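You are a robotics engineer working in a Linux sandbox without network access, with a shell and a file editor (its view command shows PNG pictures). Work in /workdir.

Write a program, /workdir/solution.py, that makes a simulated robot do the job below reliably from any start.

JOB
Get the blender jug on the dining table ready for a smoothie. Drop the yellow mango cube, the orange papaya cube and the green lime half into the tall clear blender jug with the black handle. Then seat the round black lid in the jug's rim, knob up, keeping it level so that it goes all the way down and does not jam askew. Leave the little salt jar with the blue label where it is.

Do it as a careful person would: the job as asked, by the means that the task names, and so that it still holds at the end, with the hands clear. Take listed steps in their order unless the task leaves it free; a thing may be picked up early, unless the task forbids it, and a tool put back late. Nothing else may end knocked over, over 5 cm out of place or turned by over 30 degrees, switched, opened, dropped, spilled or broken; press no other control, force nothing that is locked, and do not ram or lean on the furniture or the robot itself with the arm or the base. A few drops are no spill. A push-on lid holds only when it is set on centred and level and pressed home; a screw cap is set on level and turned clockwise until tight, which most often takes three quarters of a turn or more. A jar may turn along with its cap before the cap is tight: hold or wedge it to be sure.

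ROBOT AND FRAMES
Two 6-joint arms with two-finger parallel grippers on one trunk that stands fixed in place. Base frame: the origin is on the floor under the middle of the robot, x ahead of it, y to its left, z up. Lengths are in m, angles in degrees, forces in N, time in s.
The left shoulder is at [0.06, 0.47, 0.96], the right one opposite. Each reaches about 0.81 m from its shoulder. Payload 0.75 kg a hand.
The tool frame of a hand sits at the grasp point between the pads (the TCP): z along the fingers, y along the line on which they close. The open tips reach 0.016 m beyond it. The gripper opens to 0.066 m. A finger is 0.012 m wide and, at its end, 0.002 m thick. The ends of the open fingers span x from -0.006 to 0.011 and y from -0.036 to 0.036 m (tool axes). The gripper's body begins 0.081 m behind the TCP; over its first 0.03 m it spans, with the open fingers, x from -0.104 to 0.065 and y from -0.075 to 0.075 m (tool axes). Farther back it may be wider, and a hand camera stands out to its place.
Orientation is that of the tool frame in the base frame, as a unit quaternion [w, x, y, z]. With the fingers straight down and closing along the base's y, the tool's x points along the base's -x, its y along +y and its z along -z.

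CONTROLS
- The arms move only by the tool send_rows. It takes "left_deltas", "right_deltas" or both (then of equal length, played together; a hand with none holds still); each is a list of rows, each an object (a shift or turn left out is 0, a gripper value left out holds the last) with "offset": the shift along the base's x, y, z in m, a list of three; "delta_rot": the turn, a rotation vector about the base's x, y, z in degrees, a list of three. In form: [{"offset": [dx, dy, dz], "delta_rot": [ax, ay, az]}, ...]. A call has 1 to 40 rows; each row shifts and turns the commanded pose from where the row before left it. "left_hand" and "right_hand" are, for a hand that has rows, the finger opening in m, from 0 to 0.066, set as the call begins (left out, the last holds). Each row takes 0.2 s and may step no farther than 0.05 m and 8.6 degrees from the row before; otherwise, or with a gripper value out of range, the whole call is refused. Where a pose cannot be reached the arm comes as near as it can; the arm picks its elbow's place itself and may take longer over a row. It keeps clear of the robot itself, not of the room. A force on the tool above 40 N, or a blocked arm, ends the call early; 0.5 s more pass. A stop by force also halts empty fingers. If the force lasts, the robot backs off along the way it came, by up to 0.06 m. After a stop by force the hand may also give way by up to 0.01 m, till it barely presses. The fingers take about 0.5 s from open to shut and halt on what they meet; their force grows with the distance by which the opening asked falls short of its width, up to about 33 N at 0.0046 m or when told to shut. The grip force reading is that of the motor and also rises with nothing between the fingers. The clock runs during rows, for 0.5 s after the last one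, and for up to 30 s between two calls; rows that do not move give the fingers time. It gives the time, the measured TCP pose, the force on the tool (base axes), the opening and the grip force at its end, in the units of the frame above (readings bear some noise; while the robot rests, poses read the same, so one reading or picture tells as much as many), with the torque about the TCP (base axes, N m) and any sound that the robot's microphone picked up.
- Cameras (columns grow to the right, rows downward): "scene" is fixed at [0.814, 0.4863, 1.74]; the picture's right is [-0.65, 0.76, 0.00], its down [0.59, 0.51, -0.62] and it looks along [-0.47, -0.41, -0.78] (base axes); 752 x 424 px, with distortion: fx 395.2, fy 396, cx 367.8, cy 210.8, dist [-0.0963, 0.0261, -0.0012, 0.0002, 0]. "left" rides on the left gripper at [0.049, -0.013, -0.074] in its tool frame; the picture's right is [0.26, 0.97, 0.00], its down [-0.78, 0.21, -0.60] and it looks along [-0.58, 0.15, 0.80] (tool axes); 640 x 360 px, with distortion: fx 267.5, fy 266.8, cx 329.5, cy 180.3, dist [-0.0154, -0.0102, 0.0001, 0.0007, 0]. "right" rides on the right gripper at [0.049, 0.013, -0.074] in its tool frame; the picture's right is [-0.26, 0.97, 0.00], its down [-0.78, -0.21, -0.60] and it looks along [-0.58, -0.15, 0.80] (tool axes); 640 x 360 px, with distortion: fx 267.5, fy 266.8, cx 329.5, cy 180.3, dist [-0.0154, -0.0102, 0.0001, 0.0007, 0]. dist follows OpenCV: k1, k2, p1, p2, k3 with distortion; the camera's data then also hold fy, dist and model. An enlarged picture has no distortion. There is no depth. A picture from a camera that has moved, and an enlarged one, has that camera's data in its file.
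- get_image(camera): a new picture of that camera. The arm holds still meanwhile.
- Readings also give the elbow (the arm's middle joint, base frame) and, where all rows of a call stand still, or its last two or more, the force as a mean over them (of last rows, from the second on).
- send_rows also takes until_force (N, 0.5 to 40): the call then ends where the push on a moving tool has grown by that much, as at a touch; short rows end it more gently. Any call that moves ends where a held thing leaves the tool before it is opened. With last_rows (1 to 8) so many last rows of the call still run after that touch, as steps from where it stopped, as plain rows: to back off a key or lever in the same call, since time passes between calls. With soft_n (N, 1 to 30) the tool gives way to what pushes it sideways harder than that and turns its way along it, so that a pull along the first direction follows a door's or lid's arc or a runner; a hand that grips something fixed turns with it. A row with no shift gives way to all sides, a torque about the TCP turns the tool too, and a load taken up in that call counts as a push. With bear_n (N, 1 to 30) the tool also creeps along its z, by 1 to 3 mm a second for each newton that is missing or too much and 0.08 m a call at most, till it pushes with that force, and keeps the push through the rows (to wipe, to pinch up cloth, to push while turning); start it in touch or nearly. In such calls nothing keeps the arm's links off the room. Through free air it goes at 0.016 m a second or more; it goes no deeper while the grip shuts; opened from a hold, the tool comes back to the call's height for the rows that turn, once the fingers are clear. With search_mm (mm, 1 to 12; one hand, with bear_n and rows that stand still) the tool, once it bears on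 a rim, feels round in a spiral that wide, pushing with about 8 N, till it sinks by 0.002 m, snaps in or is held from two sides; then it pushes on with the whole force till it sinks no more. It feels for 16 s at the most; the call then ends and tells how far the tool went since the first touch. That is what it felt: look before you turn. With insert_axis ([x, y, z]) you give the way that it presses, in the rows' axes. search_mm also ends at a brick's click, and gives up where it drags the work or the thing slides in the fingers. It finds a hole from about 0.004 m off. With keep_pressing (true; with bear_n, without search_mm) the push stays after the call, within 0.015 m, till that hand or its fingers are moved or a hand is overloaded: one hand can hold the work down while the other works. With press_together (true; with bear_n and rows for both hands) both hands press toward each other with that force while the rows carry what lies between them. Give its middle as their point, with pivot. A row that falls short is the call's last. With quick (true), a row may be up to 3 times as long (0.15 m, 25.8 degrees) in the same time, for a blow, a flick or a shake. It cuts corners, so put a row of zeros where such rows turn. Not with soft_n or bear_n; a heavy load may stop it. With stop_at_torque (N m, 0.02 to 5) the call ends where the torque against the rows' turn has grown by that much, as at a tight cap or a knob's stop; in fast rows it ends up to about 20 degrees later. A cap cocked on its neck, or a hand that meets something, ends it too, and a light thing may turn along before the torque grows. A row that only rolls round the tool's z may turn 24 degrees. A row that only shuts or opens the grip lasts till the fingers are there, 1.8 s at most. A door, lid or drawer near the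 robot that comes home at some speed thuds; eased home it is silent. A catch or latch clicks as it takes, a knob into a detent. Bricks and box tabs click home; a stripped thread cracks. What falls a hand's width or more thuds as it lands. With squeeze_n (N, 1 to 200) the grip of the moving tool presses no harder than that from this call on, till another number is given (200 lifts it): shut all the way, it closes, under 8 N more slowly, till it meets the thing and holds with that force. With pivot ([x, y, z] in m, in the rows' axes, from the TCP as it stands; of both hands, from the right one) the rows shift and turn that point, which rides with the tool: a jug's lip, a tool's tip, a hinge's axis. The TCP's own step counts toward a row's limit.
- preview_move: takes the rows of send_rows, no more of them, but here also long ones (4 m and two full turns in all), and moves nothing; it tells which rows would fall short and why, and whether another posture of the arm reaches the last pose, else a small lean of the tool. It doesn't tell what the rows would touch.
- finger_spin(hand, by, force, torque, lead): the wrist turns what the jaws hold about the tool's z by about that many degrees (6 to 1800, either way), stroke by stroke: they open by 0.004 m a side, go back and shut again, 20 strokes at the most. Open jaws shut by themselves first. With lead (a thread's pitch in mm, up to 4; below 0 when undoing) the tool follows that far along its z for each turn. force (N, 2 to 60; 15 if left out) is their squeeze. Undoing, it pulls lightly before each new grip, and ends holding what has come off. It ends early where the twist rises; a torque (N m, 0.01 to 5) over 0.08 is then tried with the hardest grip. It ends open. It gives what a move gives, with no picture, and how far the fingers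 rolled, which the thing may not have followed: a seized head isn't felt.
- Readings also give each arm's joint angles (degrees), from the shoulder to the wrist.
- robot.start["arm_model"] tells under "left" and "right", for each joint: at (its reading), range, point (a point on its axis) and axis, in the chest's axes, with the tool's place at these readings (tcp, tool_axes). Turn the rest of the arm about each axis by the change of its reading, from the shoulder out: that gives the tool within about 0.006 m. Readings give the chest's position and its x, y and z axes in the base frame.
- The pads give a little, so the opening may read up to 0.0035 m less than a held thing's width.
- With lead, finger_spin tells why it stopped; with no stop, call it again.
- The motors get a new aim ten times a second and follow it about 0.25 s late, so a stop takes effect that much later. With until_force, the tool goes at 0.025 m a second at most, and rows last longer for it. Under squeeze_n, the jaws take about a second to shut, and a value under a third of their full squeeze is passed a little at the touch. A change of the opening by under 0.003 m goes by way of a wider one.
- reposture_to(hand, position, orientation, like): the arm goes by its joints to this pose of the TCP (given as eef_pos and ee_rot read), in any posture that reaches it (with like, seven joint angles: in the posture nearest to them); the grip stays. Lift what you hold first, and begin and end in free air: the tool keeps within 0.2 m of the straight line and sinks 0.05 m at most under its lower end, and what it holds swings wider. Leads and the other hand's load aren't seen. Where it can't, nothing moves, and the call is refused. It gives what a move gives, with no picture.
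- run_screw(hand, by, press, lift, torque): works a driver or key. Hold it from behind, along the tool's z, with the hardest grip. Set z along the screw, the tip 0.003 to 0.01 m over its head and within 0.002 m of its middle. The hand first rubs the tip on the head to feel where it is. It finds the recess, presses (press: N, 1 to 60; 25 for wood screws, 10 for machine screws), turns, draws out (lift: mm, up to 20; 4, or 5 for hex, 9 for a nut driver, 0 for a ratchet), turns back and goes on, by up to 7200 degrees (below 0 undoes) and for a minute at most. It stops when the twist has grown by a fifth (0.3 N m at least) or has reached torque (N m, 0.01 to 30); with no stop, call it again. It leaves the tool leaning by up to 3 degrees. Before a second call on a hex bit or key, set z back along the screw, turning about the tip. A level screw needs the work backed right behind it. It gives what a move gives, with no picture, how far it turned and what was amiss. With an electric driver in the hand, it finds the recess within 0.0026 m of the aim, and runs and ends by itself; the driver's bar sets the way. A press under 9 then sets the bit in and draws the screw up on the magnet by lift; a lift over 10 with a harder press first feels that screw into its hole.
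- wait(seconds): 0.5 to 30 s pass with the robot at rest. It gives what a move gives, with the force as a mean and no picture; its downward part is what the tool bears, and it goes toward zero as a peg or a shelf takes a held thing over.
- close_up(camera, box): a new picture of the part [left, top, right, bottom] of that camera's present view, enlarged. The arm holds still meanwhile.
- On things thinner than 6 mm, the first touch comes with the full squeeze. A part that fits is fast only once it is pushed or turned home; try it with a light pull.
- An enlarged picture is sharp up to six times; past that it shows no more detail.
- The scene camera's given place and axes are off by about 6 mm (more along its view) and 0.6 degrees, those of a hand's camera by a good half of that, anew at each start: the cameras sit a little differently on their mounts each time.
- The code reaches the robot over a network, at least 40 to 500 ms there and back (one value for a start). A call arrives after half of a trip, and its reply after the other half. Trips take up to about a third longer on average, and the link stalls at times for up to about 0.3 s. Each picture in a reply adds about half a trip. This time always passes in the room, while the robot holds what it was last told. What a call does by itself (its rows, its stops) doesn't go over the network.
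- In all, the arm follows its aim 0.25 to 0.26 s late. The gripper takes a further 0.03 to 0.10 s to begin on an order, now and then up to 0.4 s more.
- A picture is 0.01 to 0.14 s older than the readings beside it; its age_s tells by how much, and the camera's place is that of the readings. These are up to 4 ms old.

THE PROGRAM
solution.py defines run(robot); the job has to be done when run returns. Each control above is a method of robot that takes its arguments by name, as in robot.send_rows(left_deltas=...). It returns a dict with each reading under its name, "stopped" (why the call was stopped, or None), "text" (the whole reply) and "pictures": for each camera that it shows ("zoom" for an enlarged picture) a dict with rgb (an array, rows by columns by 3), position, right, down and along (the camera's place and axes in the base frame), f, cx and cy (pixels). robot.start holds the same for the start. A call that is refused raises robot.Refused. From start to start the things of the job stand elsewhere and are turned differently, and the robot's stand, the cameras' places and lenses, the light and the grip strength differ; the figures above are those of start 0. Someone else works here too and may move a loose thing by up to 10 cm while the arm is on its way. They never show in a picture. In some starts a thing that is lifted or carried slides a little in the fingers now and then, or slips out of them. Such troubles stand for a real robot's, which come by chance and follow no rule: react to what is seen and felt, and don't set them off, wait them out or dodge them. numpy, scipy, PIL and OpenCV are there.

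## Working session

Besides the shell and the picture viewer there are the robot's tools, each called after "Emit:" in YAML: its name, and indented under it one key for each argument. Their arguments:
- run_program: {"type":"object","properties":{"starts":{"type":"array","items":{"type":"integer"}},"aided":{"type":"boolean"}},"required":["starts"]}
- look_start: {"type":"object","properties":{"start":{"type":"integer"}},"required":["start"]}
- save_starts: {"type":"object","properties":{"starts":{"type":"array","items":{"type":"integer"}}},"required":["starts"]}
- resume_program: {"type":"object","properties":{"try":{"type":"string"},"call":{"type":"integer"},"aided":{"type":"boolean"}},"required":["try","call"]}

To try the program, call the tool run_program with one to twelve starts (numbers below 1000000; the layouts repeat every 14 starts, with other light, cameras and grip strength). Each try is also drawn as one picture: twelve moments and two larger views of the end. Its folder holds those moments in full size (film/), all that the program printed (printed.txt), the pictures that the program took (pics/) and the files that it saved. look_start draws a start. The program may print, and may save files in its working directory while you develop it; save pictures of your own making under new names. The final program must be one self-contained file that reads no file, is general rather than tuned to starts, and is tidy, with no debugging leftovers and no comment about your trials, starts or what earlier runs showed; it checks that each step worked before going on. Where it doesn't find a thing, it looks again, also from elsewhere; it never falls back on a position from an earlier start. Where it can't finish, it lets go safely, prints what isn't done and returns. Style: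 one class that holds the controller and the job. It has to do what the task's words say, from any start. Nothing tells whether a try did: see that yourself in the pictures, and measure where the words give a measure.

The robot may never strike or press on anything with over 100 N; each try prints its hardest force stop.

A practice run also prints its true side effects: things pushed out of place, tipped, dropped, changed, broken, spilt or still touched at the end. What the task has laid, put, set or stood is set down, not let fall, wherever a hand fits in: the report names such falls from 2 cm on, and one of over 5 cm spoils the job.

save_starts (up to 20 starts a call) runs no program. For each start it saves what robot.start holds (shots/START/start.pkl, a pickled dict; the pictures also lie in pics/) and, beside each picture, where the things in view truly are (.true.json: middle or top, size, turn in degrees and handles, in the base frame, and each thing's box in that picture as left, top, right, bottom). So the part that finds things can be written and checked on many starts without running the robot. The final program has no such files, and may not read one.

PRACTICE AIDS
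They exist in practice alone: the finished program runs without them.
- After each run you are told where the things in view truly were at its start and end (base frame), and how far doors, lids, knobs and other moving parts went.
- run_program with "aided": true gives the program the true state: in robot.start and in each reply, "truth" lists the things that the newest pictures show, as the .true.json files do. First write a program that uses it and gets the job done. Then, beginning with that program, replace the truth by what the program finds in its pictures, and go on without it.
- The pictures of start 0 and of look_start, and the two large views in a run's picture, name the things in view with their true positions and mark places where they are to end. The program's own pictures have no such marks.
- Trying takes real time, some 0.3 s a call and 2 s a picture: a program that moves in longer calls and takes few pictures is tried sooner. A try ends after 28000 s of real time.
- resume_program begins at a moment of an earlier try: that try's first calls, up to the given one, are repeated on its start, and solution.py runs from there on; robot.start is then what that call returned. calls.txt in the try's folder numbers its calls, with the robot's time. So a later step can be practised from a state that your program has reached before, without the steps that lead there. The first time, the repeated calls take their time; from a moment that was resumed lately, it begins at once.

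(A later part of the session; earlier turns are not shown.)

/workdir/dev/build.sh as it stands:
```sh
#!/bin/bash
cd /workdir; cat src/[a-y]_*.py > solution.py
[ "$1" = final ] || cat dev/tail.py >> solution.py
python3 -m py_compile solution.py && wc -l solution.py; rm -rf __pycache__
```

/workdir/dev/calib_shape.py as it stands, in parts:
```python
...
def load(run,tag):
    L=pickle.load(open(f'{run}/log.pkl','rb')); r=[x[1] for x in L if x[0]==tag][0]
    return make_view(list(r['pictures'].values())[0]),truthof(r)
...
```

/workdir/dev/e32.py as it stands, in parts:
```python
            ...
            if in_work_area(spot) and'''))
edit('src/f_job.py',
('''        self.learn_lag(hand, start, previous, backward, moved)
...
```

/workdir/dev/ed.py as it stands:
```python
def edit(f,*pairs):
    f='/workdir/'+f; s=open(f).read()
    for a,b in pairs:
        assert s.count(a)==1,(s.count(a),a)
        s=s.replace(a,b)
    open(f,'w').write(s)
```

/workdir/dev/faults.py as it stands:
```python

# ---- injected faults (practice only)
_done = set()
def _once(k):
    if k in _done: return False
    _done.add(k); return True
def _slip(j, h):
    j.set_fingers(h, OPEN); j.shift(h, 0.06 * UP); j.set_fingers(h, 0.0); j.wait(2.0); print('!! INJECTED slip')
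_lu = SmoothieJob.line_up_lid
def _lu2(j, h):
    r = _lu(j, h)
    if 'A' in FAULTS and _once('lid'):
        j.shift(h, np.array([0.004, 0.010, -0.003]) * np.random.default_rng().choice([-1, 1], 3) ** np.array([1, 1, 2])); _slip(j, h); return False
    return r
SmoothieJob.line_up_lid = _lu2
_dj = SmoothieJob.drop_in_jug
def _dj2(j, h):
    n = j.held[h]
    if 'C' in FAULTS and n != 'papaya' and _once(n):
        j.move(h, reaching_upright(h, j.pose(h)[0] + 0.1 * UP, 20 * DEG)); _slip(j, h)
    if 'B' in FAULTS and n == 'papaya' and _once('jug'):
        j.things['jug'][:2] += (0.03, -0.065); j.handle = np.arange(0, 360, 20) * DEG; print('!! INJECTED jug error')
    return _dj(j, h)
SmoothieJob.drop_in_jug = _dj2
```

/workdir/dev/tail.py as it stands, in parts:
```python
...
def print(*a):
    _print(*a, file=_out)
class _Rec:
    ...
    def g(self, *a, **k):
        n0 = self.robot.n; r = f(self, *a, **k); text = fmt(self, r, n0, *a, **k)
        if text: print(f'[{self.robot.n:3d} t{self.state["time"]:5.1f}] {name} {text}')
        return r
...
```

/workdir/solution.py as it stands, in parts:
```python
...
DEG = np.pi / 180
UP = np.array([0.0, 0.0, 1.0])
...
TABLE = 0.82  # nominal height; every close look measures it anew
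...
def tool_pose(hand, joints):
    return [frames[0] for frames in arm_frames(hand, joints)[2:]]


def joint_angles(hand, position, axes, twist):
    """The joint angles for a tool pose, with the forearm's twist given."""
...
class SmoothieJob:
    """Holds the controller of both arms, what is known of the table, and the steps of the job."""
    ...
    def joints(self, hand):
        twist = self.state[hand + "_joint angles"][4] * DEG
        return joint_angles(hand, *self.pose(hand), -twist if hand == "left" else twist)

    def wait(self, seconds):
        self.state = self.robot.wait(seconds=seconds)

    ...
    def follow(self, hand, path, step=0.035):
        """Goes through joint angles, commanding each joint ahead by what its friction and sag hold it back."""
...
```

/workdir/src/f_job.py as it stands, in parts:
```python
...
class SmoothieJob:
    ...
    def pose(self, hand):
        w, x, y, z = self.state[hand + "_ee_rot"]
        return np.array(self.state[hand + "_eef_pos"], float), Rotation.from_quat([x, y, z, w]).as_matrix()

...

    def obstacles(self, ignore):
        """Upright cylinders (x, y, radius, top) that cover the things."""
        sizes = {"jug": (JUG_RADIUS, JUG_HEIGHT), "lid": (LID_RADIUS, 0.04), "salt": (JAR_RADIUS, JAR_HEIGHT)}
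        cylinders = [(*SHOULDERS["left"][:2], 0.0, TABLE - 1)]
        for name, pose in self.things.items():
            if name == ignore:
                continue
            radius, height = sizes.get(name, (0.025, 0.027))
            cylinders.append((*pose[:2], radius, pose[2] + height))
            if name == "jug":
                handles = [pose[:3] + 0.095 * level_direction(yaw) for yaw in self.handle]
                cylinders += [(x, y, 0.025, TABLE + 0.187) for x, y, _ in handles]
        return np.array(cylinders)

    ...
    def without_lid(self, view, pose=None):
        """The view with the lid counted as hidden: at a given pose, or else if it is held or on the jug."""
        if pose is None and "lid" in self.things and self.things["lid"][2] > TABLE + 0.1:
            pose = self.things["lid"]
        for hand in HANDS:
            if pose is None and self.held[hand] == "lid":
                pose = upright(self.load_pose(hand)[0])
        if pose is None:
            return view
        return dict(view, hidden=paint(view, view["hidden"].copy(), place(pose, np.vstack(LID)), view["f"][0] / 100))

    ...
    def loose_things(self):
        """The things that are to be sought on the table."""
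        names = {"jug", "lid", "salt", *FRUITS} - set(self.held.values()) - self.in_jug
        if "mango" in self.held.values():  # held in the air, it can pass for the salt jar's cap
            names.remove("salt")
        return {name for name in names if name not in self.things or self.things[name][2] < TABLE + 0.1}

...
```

```bash
cd /workdir/dev; cat > e34.py <<'E'
from ed import edit
edit('src/f_job.py',
('''    def obstacles(self, ignore):''','''    def on_jug(self, name):
        return name in self.things and self.things[name][2] > TABLE + 0.1

    def obstacles(self, ignore):'''),
('''            cylinders.append((*pose[:2], radius, pose[2] + height))
''','''            top = self.things["lid"][2] + 0.005 if name == "jug" and self.on_jug("lid") else pose[2] + height
            cylinders.append((*pose[:2], radius, top))
'''),
('''        if pose is None and "lid" in self.things and self.things["lid"][2] > TABLE + 0.1:''','''        if pose is None and self.on_jug("lid"):'''),
('''        return {name for name in names if name not in self.things or self.things[name][2] < TABLE + 0.1}''','''        return {name for name in names if not self.on_jug(name)}'''))
E
python3 e34.py; ./build.sh; echo "FAULTS='A'" >> ../solution.py; cat faults.py >> ../solution.py; python3 -m py_compile ../solution.py; rm -rf ../__pycache__
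```

```text
1449 solution.py
```

Emit:
run_program:
  starts: [27,13,6]
  aided: true

```text
start 27: the program ran to its end; ended at 528 s after 273 calls; force stops 4, the hardest at 40 N; side effects: none; picture: runs/022_start27/film.png
truly, at the start (base frame, m): mango chunk middle [0.37, 0.374, 0.831], turned -138.0 degrees; blender jug middle [0.616, 0.07, 0.923], turned -39.0 degrees; papaya chunk middle [0.636, 0.36, 0.831], turned -100.0 degrees; lime half middle [0.295, 0.409, 0.833], turned -143.0 degrees; blender lid middle [0.382, -0.204, 0.839], turned -30.0 degrees
truly, at the end (base frame, m): mango chunk middle [0.628, 0.041, 0.859], turned -66.0 degrees; blender jug middle [0.629, 0.053, 0.923], turned -50.0 degrees; papaya chunk middle [0.585, 0.055, 0.857], turned 121.0 degrees; lime half middle [0.627, 0.089, 0.863], turned 135.0 degrees; blender lid middle [0.286, 0.203, 0.839], turned -37.0 degrees; salt jar middle [0.64, 0.3, 0.862], turned 180.0 degrees; dining table middle [0.68, 0.106, 0.41], turned -180.0 degrees
   .. call 28 heard thud DROP mango z 1.046 r 14 tilt 45 jug moved (1.0 0.0 0.0)
   .. call 57 heard thud DROP papaya z 1.048 r 15 tilt 6 jug moved (-1.0 0.0 0.0)
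   .. call 85 heard thud DROP lime z 1.057 r 17 tilt 47 jug moved (1.0 0.0 0.0)
[103 t168.8] put_down -> True
[146 t253.8] measure_lid None TRUE (-318.3 115.1 -169.5) tilt 23 | r None 0.95/105 0.00/0 | s None 0.00/0 0.00/0
[146 t253.8] line_up_lid FAILED
!! INJECTED slip
[161 t277.0] measure_lid (-8.7 -2.6 -12.0)(-0.3 -3.7) TRUE (-311.3 117.1 -193.5) tilt 0 | r (-8.7 -2.6 -12.0)(-0.3 -3.7) 0.51/67 0
[179 t319.4] look_closely l lid NOT SEEN 0.00 0
[179 t319.4] take lid FAILED
   !! call 189 STOPPED stopped in row 4 (left hand): the arm was blocked; the commanded pose is now the measured one
[189 t340.1] move l ok=False calls 3 at (102.7 382.8 1196.8) err (-155.3 110.8 26.8)
   !! call 193 STOPPED stopped in row 5 (left hand): the arm was blocked; the commanded pose is now the measured one
[193 t351.3] move l ok=False calls 1 at (122.0 383.6 1209.3) err (-208.5 -13.9 39.3)
   !! call 197 STOPPED stopped in row 6 (left hand): the arm was blocked; the commanded pose is now the measured one
[197 t358.6] move l ok=False calls 1 at (151.9 396.9 1228.9) err (19.4 197.4 58.9)
   !! call 227 STOPPED stopped in row 5 (left hand): the force on the tool passed its limit at 40 N (the readings are from after t
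   !! call 228 STOPPED stopped in row 2 (left hand): the force on the tool passed its limit at 40 N (the readings are from after t
   !! call 229 STOPPED stopped in row 3 (left hand): the force on the tool passed its limit at 40 N (the readings are from after t
[229 t422.6] move l ok=False calls 6 at (472.2 856.7 1317.8) err (172.2 386.7 157.8)
   !! call 264 STOPPED stopped in row 4 (left hand): the force on the tool passed its limit at 40 N (the readings are from after t
[264 t500.6] move r ok=False calls 1 at (310.8 -459.7 1161.8) err (-46.2 -286.7 -8.2)
[264 t500.6] move l ok=False calls 0 at (560.7 212.8 871.6) err (95.0 -148.5 -298.4)
[267 t507.4] move l ok=False calls 0 at (563.9 211.6 876.2) err (395.2 147.3 -293.8)
[270 t520.6] move l ok=False calls 0 at (565.0 211.6 878.2) err (91.4 -331.3 -291.8)
[273 t527.9] find lid -> False calls 88 in_jug {'lime', 'papaya', 'mango'}
[273 t527.9] move l ok=False calls 0 at (565.2 211.6 878.7) err (265.2 -258.4 -281.3)
Not done: the lid is not seated.
pictures 69 calls 273 time 527.9

start 13: the program ran to its end; ended at 364 s after 192 calls; force stops 0; side effects: none; picture: runs/022_start13/film.png
truly, at the start (base frame, m): mango chunk middle [0.37, 0.374, 0.831], turned -138.0 degrees; blender jug middle [0.616, 0.07, 0.923], turned -39.0 degrees; papaya chunk middle [0.636, 0.36, 0.831], turned -100.0 degrees; lime half middle [0.295, 0.409, 0.833], turned -143.0 degrees; blender lid middle [0.382, -0.204, 0.839], turned -30.0 degrees
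truly, at the end (base frame, m): mango chunk middle [0.56, 0.087, 0.86], turned -4.0 degrees; blender jug middle [0.616, 0.07, 0.923], turned -39.0 degrees; papaya chunk middle [0.589, 0.108, 0.86], turned -56.0 degrees; lime half middle [0.604, 0.05, 0.868], turned -166.0 degrees; blender lid middle [0.596, 0.085, 1.032], turned -6.0 degrees
!! INJECTED slip
The lid is seated.
pictures 76 calls 192 time 363.4

start 6: the program ran to its end; ended at 306 s after 195 calls; force stops 0; side effects: none; picture: runs/022_start6/film.png
truly, at the start (base frame, m): mango chunk middle [0.31, 0.143, 0.831], turned -41.0 degrees; blender jug middle [0.52, -0.019, 0.923], turned -177.0 degrees; papaya chunk middle [0.412, 0.126, 0.831], turned 134.0 degrees; lime half middle [0.3, 0.236, 0.833], turned -86.0 degrees; blender lid middle [0.505, -0.218, 0.839], turned 40.0 degrees
truly, at the end (base frame, m): mango chunk middle [0.546, -0.052, 0.858], turned -180.0 degrees; blender jug middle [0.52, -0.019, 0.923], turned -177.0 degrees; papaya chunk middle [0.515, -0.004, 0.857], turned 67.0 degrees; lime half middle [0.565, -0.009, 0.863], turned -91.0 degrees; blender lid middle [0.545, -0.016, 1.032], turned 88.0 degrees
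   !! call 67 STOPPED stopped in row 7 (left hand): the held thing left the tool; the commanded pose is now the measured one
[ 70 t107.7] grip lime -> False width 0.066
[ 70 t107.7] take lime FAILED
!! INJECTED slip
[148 t228.0] look_closely r lid NOT SEEN 0.00 0
[161 t252.6] look_closely r lid NOT SEEN 0.00 0
The lid is seated.
pictures 76 calls 195 time 305.5
```

```bash
cd /workdir; sed -n '/put_down/,/find lid/p' runs/022_start27/trace.txt | grep -v "survey  LOST" | head -24 | cut -c1-170; python3 - <<'E'
import pickle,numpy as np
L=pickle.load(open('/workdir/runs/022_start27/log.pkl','rb'))
for n in [*range(114,150)]:
    name,kw,r=L[n]; lid=[(t['centre'],t['tilt']) for t in r.get('truth') or [] if 'lid' in t['name']]
    if name=='send_rows':
        h='left' if 'left_deltas' in kw else 'right'
        print(n,h[0],len(kw[h+'_deltas']),r['time'],r['left_eef_pos'],r['left_gripper_width'],r['left_finger_force'],r.get('heard'),lid)
E
```

```text
[103 t168.8] put_down -> True
[108 t179.8] look_closely l lid tilt 48 in tool (5.4 5.9 122.3) vs true (-5.9 2.0 -15.7) lean/yaw (4.8 -1.5 0.0) share 0.84
[113 t190.5] move l ok=True calls 5 at (361.8 137.9 870.9) err (1.6 3.2 -4.0)
[114 t190.5] look_closely l lid tilt 49 in tool (-8.6 -7.6 39.7) vs true (-6.0 -3.4 -13.3) lean/yaw (4.2 -1.0 -0.0) share 0.81
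[119 t196.5] move l ok=True calls 5 at (363.7 127.7 879.3) err (3.4 -1.7 2.0)
[120 t196.5] look_closely l lid tilt 49 in tool (3.9 -1.1 37.7) vs true (-5.8 -2.4 -12.6) lean/yaw (4.4 -1.1 0.0) share 0.85
[124 t201.6] look_closely l lid tilt 48 in tool (-1.3 -0.1 0.3) vs true (-4.6 -2.7 -10.8) lean/yaw (4.7 -0.8 -0.0) share 0.79
[126 t211.1] grip lid -> True width 0.0513
[131 t227.2] move l ok=True calls 5 at (423.4 151.9 1127.9) err (-4.3 -53.5 3.3)
[137 t233.5] post_watcher right (-12.6 2.0 1.9) (2.7 3.5) scene (-4.6 -1.6 -0.8) (0.1 0.5) 0.93/101 0.95/105
[144 t253.8] move l ok=True calls 7 at (267.4 196.7 889.6) err (-322.4 108.4 -215.0)
[146 t253.8] measure_lid None TRUE (-318.3 115.1 -169.5) tilt 23 | r None 0.95/105 0.00/0 | s None 0.00/0 0.00/0
[146 t253.8] line_up_lid FAILED
!! INJECTED slip
[153 t265.6] release l at (330.6 192.0 901.3) tilt 50 jug est (-3.0 -1.6 0.0) shift (-15.0 -7.9 -4.6)
[159 t277.0] move l ok=True calls 6 at (403.9 208.6 966.7) err (103.9 -261.4 -193.3)
[161 t277.0] measure_lid (-8.7 -2.6 -12.0)(-0.3 -3.7) TRUE (-311.3 117.1 -193.5) tilt 0 | r (-8.7 -2.6 -12.0)(-0.3 -3.7) 0.51/67 0.68/88 | s None 0.57/52 0.84/26
[170 t293.7] move l ok=True calls 9 at (319.4 96.5 904.7) err (19.4 -373.5 -255.3)
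[177 t319.4] move l ok=True calls 5 at (202.2 311.4 1094.6) err (-293.2 163.0 -8.1)
[179 t319.4] look_closely l lid NOT SEEN 0.00 0
[179 t319.4] take lid FAILED
[184 t328.0] move l ok=True calls 5 at (-88.2 261.5 1171.7) err (-388.2 -208.5 11.7)
   !! call 189 STOPPED stopped in row 4 (left hand): the arm was blocked; the commanded pose is now the measured one
[189 t340.1] move l ok=False calls 3 at (102.7 382.8 1196.8) err (-155.3 110.8 26.8)
115 l 2 192.2 [0.3613, 0.1265, 0.8788] 0.0655 0.0 None [([0.39, 0.106, 0.839], 0)]
116 l 2 193.2 [0.3589, 0.1271, 0.8793] 0.0655 0.0 None [([0.39, 0.106, 0.839], 0)]
117 l 2 194.3 [0.3602, 0.1346, 0.8738] 0.0655 0.1 None [([0.39, 0.106, 0.839], 0)]
118 l 2 195.4 [0.3565, 0.1301, 0.8735] 0.0655 0.0 None [([0.39, 0.106, 0.839], 0)]
119 l 2 196.5 [0.3637, 0.1277, 0.8793] 0.0655 0.0 None [([0.39, 0.106, 0.839], 0)]
121 l 9 199.5 [0.3746, 0.1092, 0.8523] 0.0655 0.0 None [([0.39, 0.106, 0.839], 0)]
122 l 2 200.6 [0.3823, 0.1068, 0.8525] 0.0654 0.1 None [([0.39, 0.106, 0.839], 0)]
123 l 2 201.6 [0.3811, 0.1082, 0.8528] 0.0655 0.1 None [([0.39, 0.106, 0.839], 0)]
125 l 2 208.8 [0.3819, 0.1081, 0.8533] 0.0513 33.3 None [([0.391, 0.107, 0.839], 0)]
126 l 8 211.1 [0.3882, 0.1049, 0.8947] 0.0513 33.1 None [([0.396, 0.104, 0.881], 0)]
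127 l 13 212.5 [0.3888, 0.1049, 0.8956] 0.0513 32.5 None [([0.397, 0.104, 0.881], 0)]
128 l 13 217.3 [0.2839, 0.3028, 1.127] 0.0513 32.9 None [([0.279, 0.293, 1.106], 3)]
129 l 13 220.6 [0.5009, 0.2924, 1.0722] 0.0513 33.0 None [([0.512, 0.3, 1.059], 11)]
130 l 12 223.7 [0.4183, 0.2429, 1.166] 0.0513 33.0 None [([0.421, 0.233, 1.147], 19)]
131 l 14 227.2 [0.4234, 0.1519, 1.1279] 0.0513 32.7 None [([0.433, 0.149, 1.118], 14)]
133 r 20 232.3 [0.4238, 0.1518, 1.1286] 0.0513 32.5 None [([0.433, 0.149, 1.119], 14)]
138 l 19 240.7 [0.5353, 0.2022, 1.0445] 0.0513 32.8 None [([0.536, 0.193, 1.025], 22)]
139 l 25 246.5 [0.2575, 0.1098, 0.9288] 0.0507 31.1 None [([0.271, 0.095, 0.916], 45)]
140 l 36 249.8 [0.267, 0.1912, 0.8855] 0.0501 28.8 None [([0.275, 0.198, 0.857], 19)]
141 l 40 250.7 [0.2664, 0.1928, 0.8851] 0.0498 28.3 None [([0.275, 0.2, 0.857], 18)]
142 l 14 251.8 [0.266, 0.1932, 0.8868] 0.0498 28.6 None [([0.274, 0.2, 0.858], 19)]
143 l 40 252.7 [0.2661, 0.1933, 0.8896] 0.0498 28.6 None [([0.275, 0.199, 0.862], 20)]
144 l 12 253.8 [0.2674, 0.1967, 0.8896] 0.0498 28.2 None [([0.279, 0.201, 0.863], 23)]
147 l 4 255.8 [0.2627, 0.1972, 0.886] 0.0498 28.8 None [([0.273, 0.202, 0.859], 20)]
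148 l 2 257.1 [0.262, 0.1981, 0.8851] 0.0658 0.0 None [([0.276, 0.201, 0.839], 0)]
149 l 10 258.0 [0.2761, 0.1994, 0.8889] 0.0658 0.5 None [([0.28, 0.202, 0.839], 0)]
```

View /workdir/runs/022_start27/film.png

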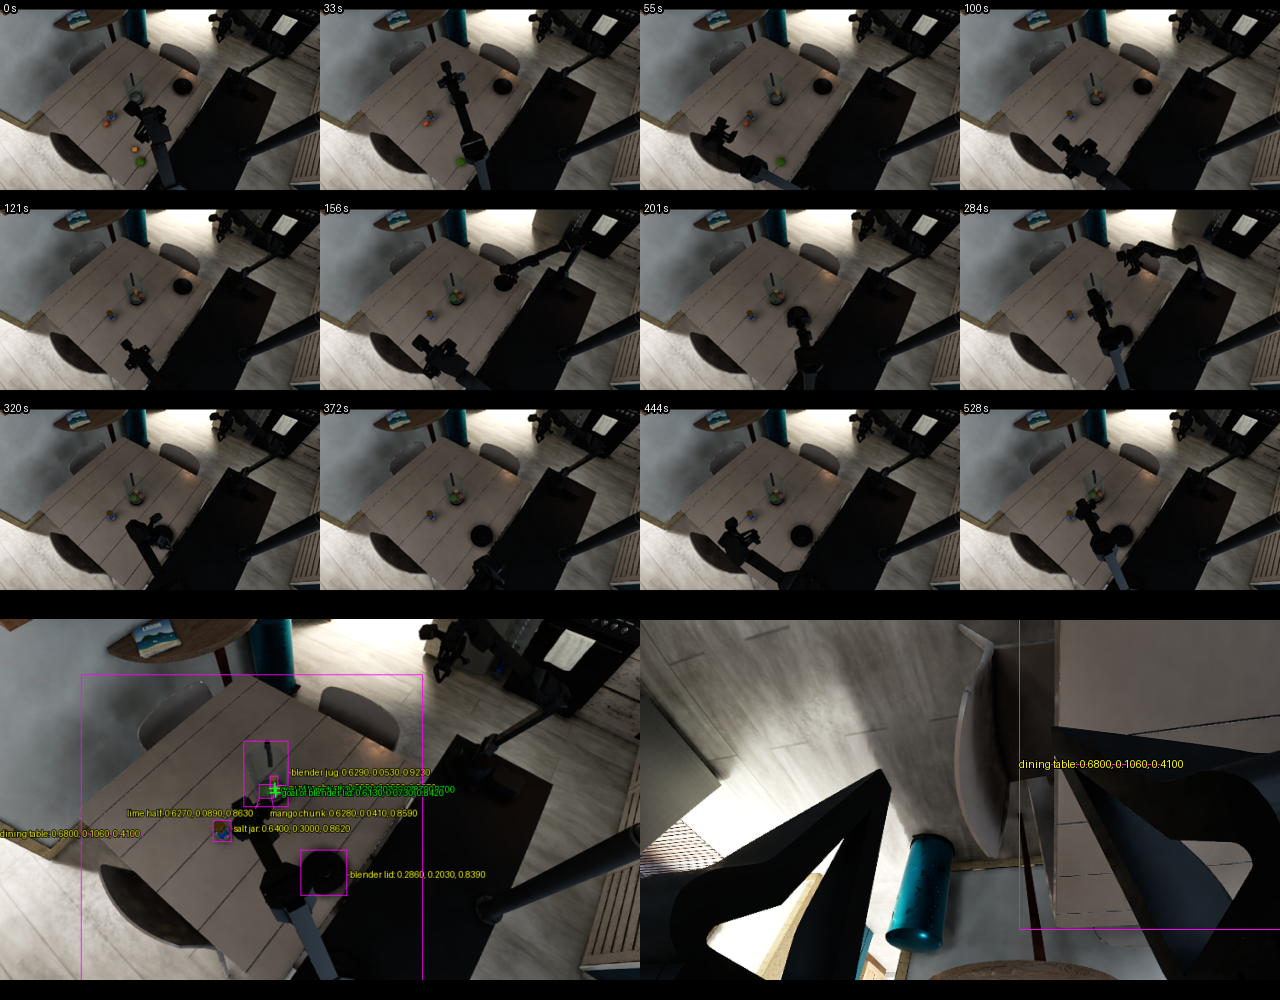

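```bash
cd /workdir; python3 - <<'E'
import pickle,numpy as np,glob,os,re,collections
L=pickle.load(open('/workdir/runs/022_start27/log.pkl','rb'))
for n in (126,127,128): print(n,repr(L[n][2]['text'][:420]),L[n][2]['stopped'],L[n][2]['left_joint angles'])
print({k:v for k,v in L[127][2].items() if k not in('text','truth') and not k.startswith(('left','right'))})
print([(np.round(d['offset'],3).tolist(),np.round(d.get('delta_rot',[0]),1).tolist()) for d in L[127][1]['left_deltas'][:4]])
C=collections.Counter()
for f in sorted(glob.glob('/workdir/runs/01[6-9]*/log.pkl')+glob.glob('/workdir/runs/02*/log.pkl')):
    L=pickle.load(open(f,'rb'))
    for n,(name,kw,r) in enumerate(L):
        if name=='send_rows':
            head=r['text'].split('time:')[0]; key=re.sub(r'[\d.]+','#',head)[:200]; C[key]+=1
for k,v in C.most_common(): print(v,repr(k))
E
```

```text
126 'time: 211.1\nleft_eef_pos: [0.3882, 0.1049, 0.8947]\nleft_ee_rot: [0.362, 0.367, 0.841, -0.164]\nleft_ft_force: [-0.1, -1.7, -11.1]\nleft_torque: [-0.2, -0.26, -0.03]\nleft_gripper_width: 0.0513\nleft_finger_force: 33.1\nleft_joint angles: [48.1, 13.4, 0.0, 120.1, 7.0, -0.4, -6.2]\nleft_elbow: [0.1442, 0.375, 1.2387]\nright_eef_pos: [0.2915, -0.4703, 1.1725]\nright_ee_rot: [0.015, 0.002, 1.0, 0.001]\nright_ft_force: [3.9, 0.2, ' None [48.1, 13.4, 0.0, 120.1, 7.0, -0.4, -6.2]
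127 "time: 212.5\nleft_eef_pos: [0.3888, 0.1049, 0.8956]\nleft_ee_rot: [0.362, 0.367, 0.841, -0.164]\nleft_ft_force: [-2.1, -0.1, -9.7]\nleft_torque: [-0.19, -0.25, 0.02]\nleft_gripper_width: 0.0513\nleft_finger_force: 32.5\nleft_joint angles: [48.0, 13.4, 0.0, 120.0, 7.4, -0.3, -6.6]\nleft_elbow: [0.1442, 0.375, 1.2387]\nleft hand out of reach, approached as far as the arm can: row 1 (row 1: the arm can't take that pose from this" None [48.0, 13.4, 0.0, 120.0, 7.4, -0.3, -6.6]
128 'time: 217.3\nleft_eef_pos: [0.2839, 0.3028, 1.127]\nleft_ee_rot: [0.426, 0.173, 0.884, -0.088]\nleft_ft_force: [5.1, 0.6, -8.0]\nleft_torque: [-0.22, -0.12, -0.14]\nleft_gripper_width: 0.0513\nleft_finger_force: 32.9\nleft_joint angles: [53.4, -43.9, 0.0, 127.4, -30.0, 53.2, 39.9]\nleft_elbow: [-0.0352, 0.6016, 1.2172]\nright_eef_pos: [0.2911, -0.4703, 1.1726]\nright_ee_rot: [0.015, 0.003, 1.0, 0.001]\nright_ft_force: [2.7, -0.' None [53.4, -43.9, 0.0, 127.4, -30.0, 53.2, 39.9]
{'stopped': None, 'time': 212.5, 'chest position': [0.0, -0.0001, 0.96], 'chest axes': [[1.0, 0.0, 0.0], [0.0, 1.0, 0.0], [0.0, 0.0, 1.0]], 'pictures': {}}
[([0.004, -0.002, 0.015], [-0.1, 0.1, 0.8]), ([0.005, -0.005, 0.035], [-0.0, 0.0, -0.0]), ([0.002, -0.002, 0.024], [0.1, -0.1, 0.2]), ([0.002, -0.0, 0.025], [0.1, -0.2, 0.3])]
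4321 ''
```

```bash
cd /workdir; python3 - <<'E'
import pickle,numpy as np,glob,os,re,collections
L=pickle.load(open('/workdir/runs/022_start27/log.pkl','rb'))
for n in (127,141,189): print(n,[l for l in L[n][2]['text'].split('\n') if not re.match(r'(time|left_|right_|chest)',l)][0][:700])
print([ (n,L[n][2]['left_joint angles'][4:6]) for n in range(105,128) if L[n][0]=='send_rows'])
C=collections.defaultdict(list)
for f in sorted(glob.glob('/workdir/runs/01[6-9]*/log.pkl')+glob.glob('/workdir/runs/02*/log.pkl')):
    if '022_start27' in f: continue
    L=pickle.load(open(f,'rb'))
    for n,(name,kw,r) in enumerate(L):
        if name=='send_rows':
            for l in r['text'].split('\n'):
                if not re.match(r'(time|left_|right_|chest)',l): C[re.sub(r'[\d.]+','#',l)[:110]].append((f[14:-8],n))
for k,v in C.items(): print(len(v),repr(k),v[:5])
E
```

```text
127 left hand out of reach, approached as far as the arm can: row 1 (row 1: the arm can't take that pose from this posture; short by 0.015 m and 1.0 degrees)
141 left hand out of reach, approached as far as the arm can: row 1 (row 1: joint 6 at its end (1 is at the shoulder); short by 0.006 m and 3.0 degrees)
189 left hand out of reach, approached as far as the arm can: row 3 (row 3: joint 5, 6 at its end (1 is at the shoulder); short by 0.003 m and 1.0 degrees)
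[(106, [8.5, 1.5]), (109, [10.0, 0.6]), (110, [-21.5, -17.1]), (111, [9.1, -10.2]), (112, [-5.1, -10.9]), (113, [3.2, -11.7]), (115, [2.2, -10.3]), (116, [-4.6, -9.9]), (117, [5.0, -10.5]), (118, [-3.5, -10.5]), (119, [3.6, -10.0]), (121, [-3.8, -15.8]), (122, [0.8, -12.9]), (123, [1.1, -11.0]), (125, [1.3, -10.8]), (126, [7.0, -0.4]), (127, [7.4, -0.3])]
3147 "left joints allow a turn about the tool's z of: [#, -#]" [('016_start10', 5), ('016_start10', 8), ('016_start10', 9), ('016_start10', 10), ('016_start10', 11)]
149 'heard: thud' [('016_start10', 25), ('016_start10', 48), ('016_start10', 72), ('016_start11', 20), ('016_start11', 48)]
7 'stopped in row # (left hand): the held thing left the tool; the commanded pose is now the measured one' [('016_start10', 92), ('016_start11', 63), ('016_start11', 77), ('017_start76', 74), ('017_start77', 56)]
971 "right joints allow a turn about the tool's z of: [#, -#]" [('016_start10', 111), ('016_start10', 139), ('016_start11', 103), ('016_start11', 106), ('016_start11', 108)]
268 'stops so far: #, the hardest at # N' [('016_start2', 22), ('016_start2', 25), ('016_start2', 26), ('016_start2', 29), ('016_start2', 31)]
10 'stopped in row # (left hand): the force on the tool passed its limit at # N (the readings are from after the s' [('016_start2', 22), ('016_start2', 41), ('016_start2', 68), ('016_start2', 78), ('016_start6', 29)]
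1 'heard: thud, thud' [('016_start6', 27)]
3 'stopped in row # (right hand): the held thing left the tool; the commanded pose is now the measured one' [('016_start6', 111), ('018_start109', 85), ('020_start123', 82)]
3 'stopped in row # (right hand): the force on the tool passed its limit at # N (the readings are from after the ' [('021_start7', 193), ('021_start7', 195), ('021_start7', 196)]
```

```bash
cd /workdir/dev; ./build.sh final; cat >> ../solution.py <<'E'

def run(robot):
    j = SmoothieJob(robot); h = 'left'
    def show(tag, r): print(tag, r['time'], r['left_eef_pos'], r['left_joint angles'], r['left_gripper_width'], r['stopped'], [l[:200] for l in r['text'].split('\n') if 'reach' in l], [(t['centre'], t['tilt']) for t in r.get('truth') or [] if 'lid' in t['name']])
    show('start', robot.start)
    for name, rows in (('up15', [{'offset': [0, 0, .015]}]), ('up35', [{'offset': [0, 0, .035]}]), ('orig', [{'offset': [.004, -.002, .015], 'delta_rot': [-.1, .1, .8]}])):
        print(name, robot.preview_move(left_deltas=rows)['text'][:250].replace('\n', ' '))
    q = j.joints(h); print('q', q / DEG)
    p, R = j.pose(h)
    q[5] += q[3]; q[3] = 0; q[4] = 8 * DEG; q = joint_angles(h, p + 0.02 * UP, tool_pose(h, q)[1], 0.0)
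    p, R = tool_pose(h, q); x, y, z, w = Rotation.from_matrix(R).as_quat()
    like = np.insert(q * (-1, 1, 1, -1, 1, -1), 2, 0) / DEG; print('goal', p, like)
    j.state = robot.reposture_to(hand=h, position=p.tolist(), orientation=[w, x, y, z], like=like.tolist()); show('reposture', j.state)
    print(sorted(j.state))
    j.command[h] = q
    j.wait(1); show('wait', j.state)
    for dq in ((0, -20, 0, 0, 20, 0), (0, 0, 0, 0, -40, 0), (0, 0, 0, 0, 12, 0), (5, 0, 0, 0, 0, 0), (0, 0, 0, 0, 15, 0)):
        q = q + np.array(dq) * DEG; j.follow(h, [q]); show('goal %s' % np.round(q / DEG, 1), j.state)
E
```

```text
1356 solution.py
```

Emit:
resume_program:
  try: "022_start27"
  call: 127
  aided: true

```text
start 27: the program ran to its end; ended at 225 s after 10 calls; force stops 0; side effects: blender lid is still touched; picture: runs/023_start27/film.png
truly, at the start (base frame, m): mango chunk middle [0.37, 0.374, 0.831], turned -138.0 degrees; blender jug middle [0.616, 0.07, 0.923], turned -39.0 degrees; papaya chunk middle [0.636, 0.36, 0.831], turned -100.0 degrees; lime half middle [0.295, 0.409, 0.833], turned -143.0 degrees; blender lid middle [0.382, -0.204, 0.839], turned -30.0 degrees
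truly, at the end (base frame, m): mango chunk middle [0.619, 0.058, 0.859], turned -55.0 degrees; blender jug middle [0.617, 0.07, 0.923], turned -39.0 degrees; papaya chunk middle [0.574, 0.064, 0.858], turned 134.0 degrees; lime half middle [0.609, 0.104, 0.863], turned 146.0 degrees; blender lid middle [0.405, 0.15, 1.057], turned -6.0 degrees; salt jar middle [0.64, 0.3, 0.862], turned 180.0 degrees
start 212.5 [0.3887, 0.1048, 0.8954] [48.0, 13.4, 0.0, 120.0, 7.4, -0.3, -6.6] 0.0509 None ["left hand out of reach, approached as far as the arm can: row 1 (row 1: the arm can't take that pose from this posture; short by 0.015 m and 1.0 degrees)"] [([0.397, 0.104, 0.881], 0)]
up15 every row is in reach
up35 left hand would fall short: row 1 (row 1: the arm can't take that pose from this posture; short by 0.034 m and 0.0 degrees; another posture of the arm reaches the last pose)
orig left hand would fall short: row 1 (row 1: the arm can't take that pose from this posture; short by 0.015 m and 1.0 degrees; another posture of the arm reaches the last pose)
q [-48.03757623  13.34485922 120.0318828   -7.4         -0.21913585
   6.54212888]
goal [0.38875747 0.10485173 0.91539999] [ 48.00203798  11.70601691   0.         112.85104     -0.
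  16.81969048   0.83010619]
reposture 214.3 [0.3846, 0.1093, 0.8961] [47.9, 13.4, 0.0, 113.7, 0.9, 16.4, -0.1] 0.0509 None [] [([0.386, 0.106, 0.88], 11)]
['chest axes', 'chest position', 'left_ee_rot', 'left_eef_pos', 'left_elbow', 'left_finger_force', 'left_ft_force', 'left_gripper_width', 'left_joint angles', 'left_torque', 'pictures', 'right_ee_rot', 'right_eef_pos', 'right_elbow', 'right_finger_force', 'right_ft_force', 'right_gripper_width', 'right_joint angles', 'right_torque', 'stopped', 'text', 'time', 'truth']
wait 216.0 [0.3848, 0.1092, 0.8966] [47.9, 13.4, 0.0, 113.6, 0.8, 16.6, -0.1] 0.0509 None [] [([0.386, 0.106, 0.88], 11)]
goal [-48.   -8.3 112.9   0.   36.8  -0.8] 218.4 [0.3485, 0.1489, 1.0316] [48.2, -7.8, 0.0, 112.5, -0.5, 37.3, 1.3] 0.0509 None [] [([0.345, 0.143, 1.015], 9)]
goal [-48.   -8.3 112.9   0.   -3.2  -0.8] 220.9 [0.3964, 0.0985, 1.1469] [47.8, -8.2, 0.0, 113.3, -2.9, -3.3, 3.6] 0.0509 None [] [([0.407, 0.093, 1.145], 31)]
goal [-48.   -8.3 112.9   0.    8.8  -0.8] 222.4 [0.3842, 0.1038, 1.1098] [48.1, -8.3, 0.0, 112.9, 5.7, 9.0, -4.9] 0.0509 None [] [([0.392, 0.098, 1.103], 19)]
goal [-43.   -8.3 112.9   0.    8.8  -0.8] 223.7 [0.4198, 0.1352, 1.1094] [43.0, -7.9, 0.0, 112.7, -0.6, 8.5, 1.4] 0.0509 None [] [([0.428, 0.131, 1.102], 19)]
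goal [-43.   -8.3 112.9   0.   23.8  -0.8] 225.2 [0.4011, 0.1557, 1.0698] [43.0, -8.5, 0.0, 112.8, -2.0, 23.2, 2.6] 0.0509 None [] [([0.405, 0.15, 1.057], 5)]
```

```bash
cd /workdir/dev; cat > t30.py <<'E'
import glob,re,os,pickle,numpy as np
G=[];S=[]
for d in sorted(glob.glob('/workdir/runs/01[7-9]_*')+glob.glob('/workdir/runs/02[0-1]_*')):
    if not os.path.exists(d+'/trace.txt'): continue
    ls=open(d+'/trace.txt').read().split('\n'); L=pickle.load(open(d+'/log.pkl','rb')); last=None
    for l in ls:
        m=re.match(r'\[ *(\d+).*look_closely (\w) lid tilt (\d+)',l)
        if m: last=m
        m=re.match(r'\[ *(\d+).*grip lid -> (\w+)',l)
        if m:
            h={'l':'left','r':'right'}[last[2]]; n=max(k for k in range(int(m[1])+1) if 'squeeze_n' in L[k][1])
            G.append((int(last[3]),m[2][0],round(L[n][2][h+'_joint angles'][5]),round(L[n+1][2][h+'_joint angles'][5]),L[n][2][h+'_gripper_width'],d[-3:]))
        if 'measure_lid' in l:
            S+=[(float(a),int(b),d[-3:]) for a,b in re.findall(r'\| [slr] \([^)]*\)\([^)]*\) ([\d.]+)/(\d+)',l)]
print(' '.join(f'{g[0]}{g[1]}:{g[2]}/{g[3]}' for g in sorted(G))); print([g for g in G if g[1]=='F']); print(len(S),sorted(S)[:14])
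E
python3 t30.py
```

```text
25T:40/47 39T:4/13 39T:4/14 41T:2/11 42F:-5/6 43F:-2/8 43T:-6/4 43T:-5/6 43T:-1/9 45T:12/20 45T:13/20 45T:29/36 47T:9/16 49T:-13/-4 49T:-13/-3 49T:-13/-3 49T:-11/-2 49T:-10/0 49T:-9/0 49T:-9/0 49T:-9/0 49T:7/14 49T:30/38 49T:87/92 51T:-15/-4 51T:-14/-4 53T:-23/-12 53T:-18/-8 53T:-18/-8 53T:20/27 53T:21/27 53T:21/28 55T:-27/-16 55T:-27/-15 55T:-27/-14 55T:-24/-13 55T:19/26 57T:-30/-18 57T:16/22 59F:-36/-23 59F:12/19 59T:-35/-22 59T:12/18 59T:12/18 59T:12/19 59T:17/26 59T:30/41 60T:16/26 62T:-34/-23
[(59, 'F', 12, 19, 0.0505, 't33'), (59, 'F', -36, -23, 0.0509, '109'), (42, 'F', -5, 6, 0.0506, '116'), (43, 'F', -2, 8, 0.0512, '123')]
444 [(0.8, 68, '118'), (0.81, 89, '109'), (0.81, 124, 'rt5'), (0.82, 107, 'rt2'), (0.82, 115, '111'), (0.82, 118, 't55'), (0.83, 88, '107'), (0.84, 89, 'rt7'), (0.84, 91, 't77'), (0.84, 112, '107'), (0.85, 90, '107'), (0.85, 113, '106'), (0.86, 74, '118'), (0.87, 79, '107')]
```

```bash
cd /workdir; ls; ls dev src; cat dev/build.sh; wc -l src/*.py
```

```text
dev
pics
runs
shots
solution.py
src
start0
dev:
base.py
build.sh
calib_finger.py
calib_finger2.py
calib_shape.py
cam.py
data.py
e30.py
e31.py
e32.py
e33.py
e34.py
ed.py
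explore1.py
explore2.py
explore3.py
explore4.py
faults.py
fric.py
lib.py
replay.py
show.py
t1.py
t10.py
t11.py
t12.py
t13.py
t14.py
t15.py
t16.py
t17.py
t18.py
t19.py
t2.py
t20.py
t21.py
t22.py
t23.py
t24.py
t25.py
t26.py
t27.py
t28.py
t29.py
t3.py
t30.py
t4.py
t5.py
t6.py
t7.py
t8.py
t9.py
tail.py

src:
a_head.py
b_shapes.py
c_vision.py
d_find.py
e_arm.py
f_job.py
#!/bin/bash
cd /workdir; cat src/[a-y]_*.py > solution.py
[ "$1" = final ] || cat dev/tail.py >> solution.py
python3 -m py_compile solution.py && wc -l solution.py; rm -rf __pycache__
   23 src/a_head.py
   38 src/b_shapes.py
  218 src/c_vision.py
  130 src/d_find.py
  117 src/e_arm.py
  830 src/f_job.py
 1356 total
```

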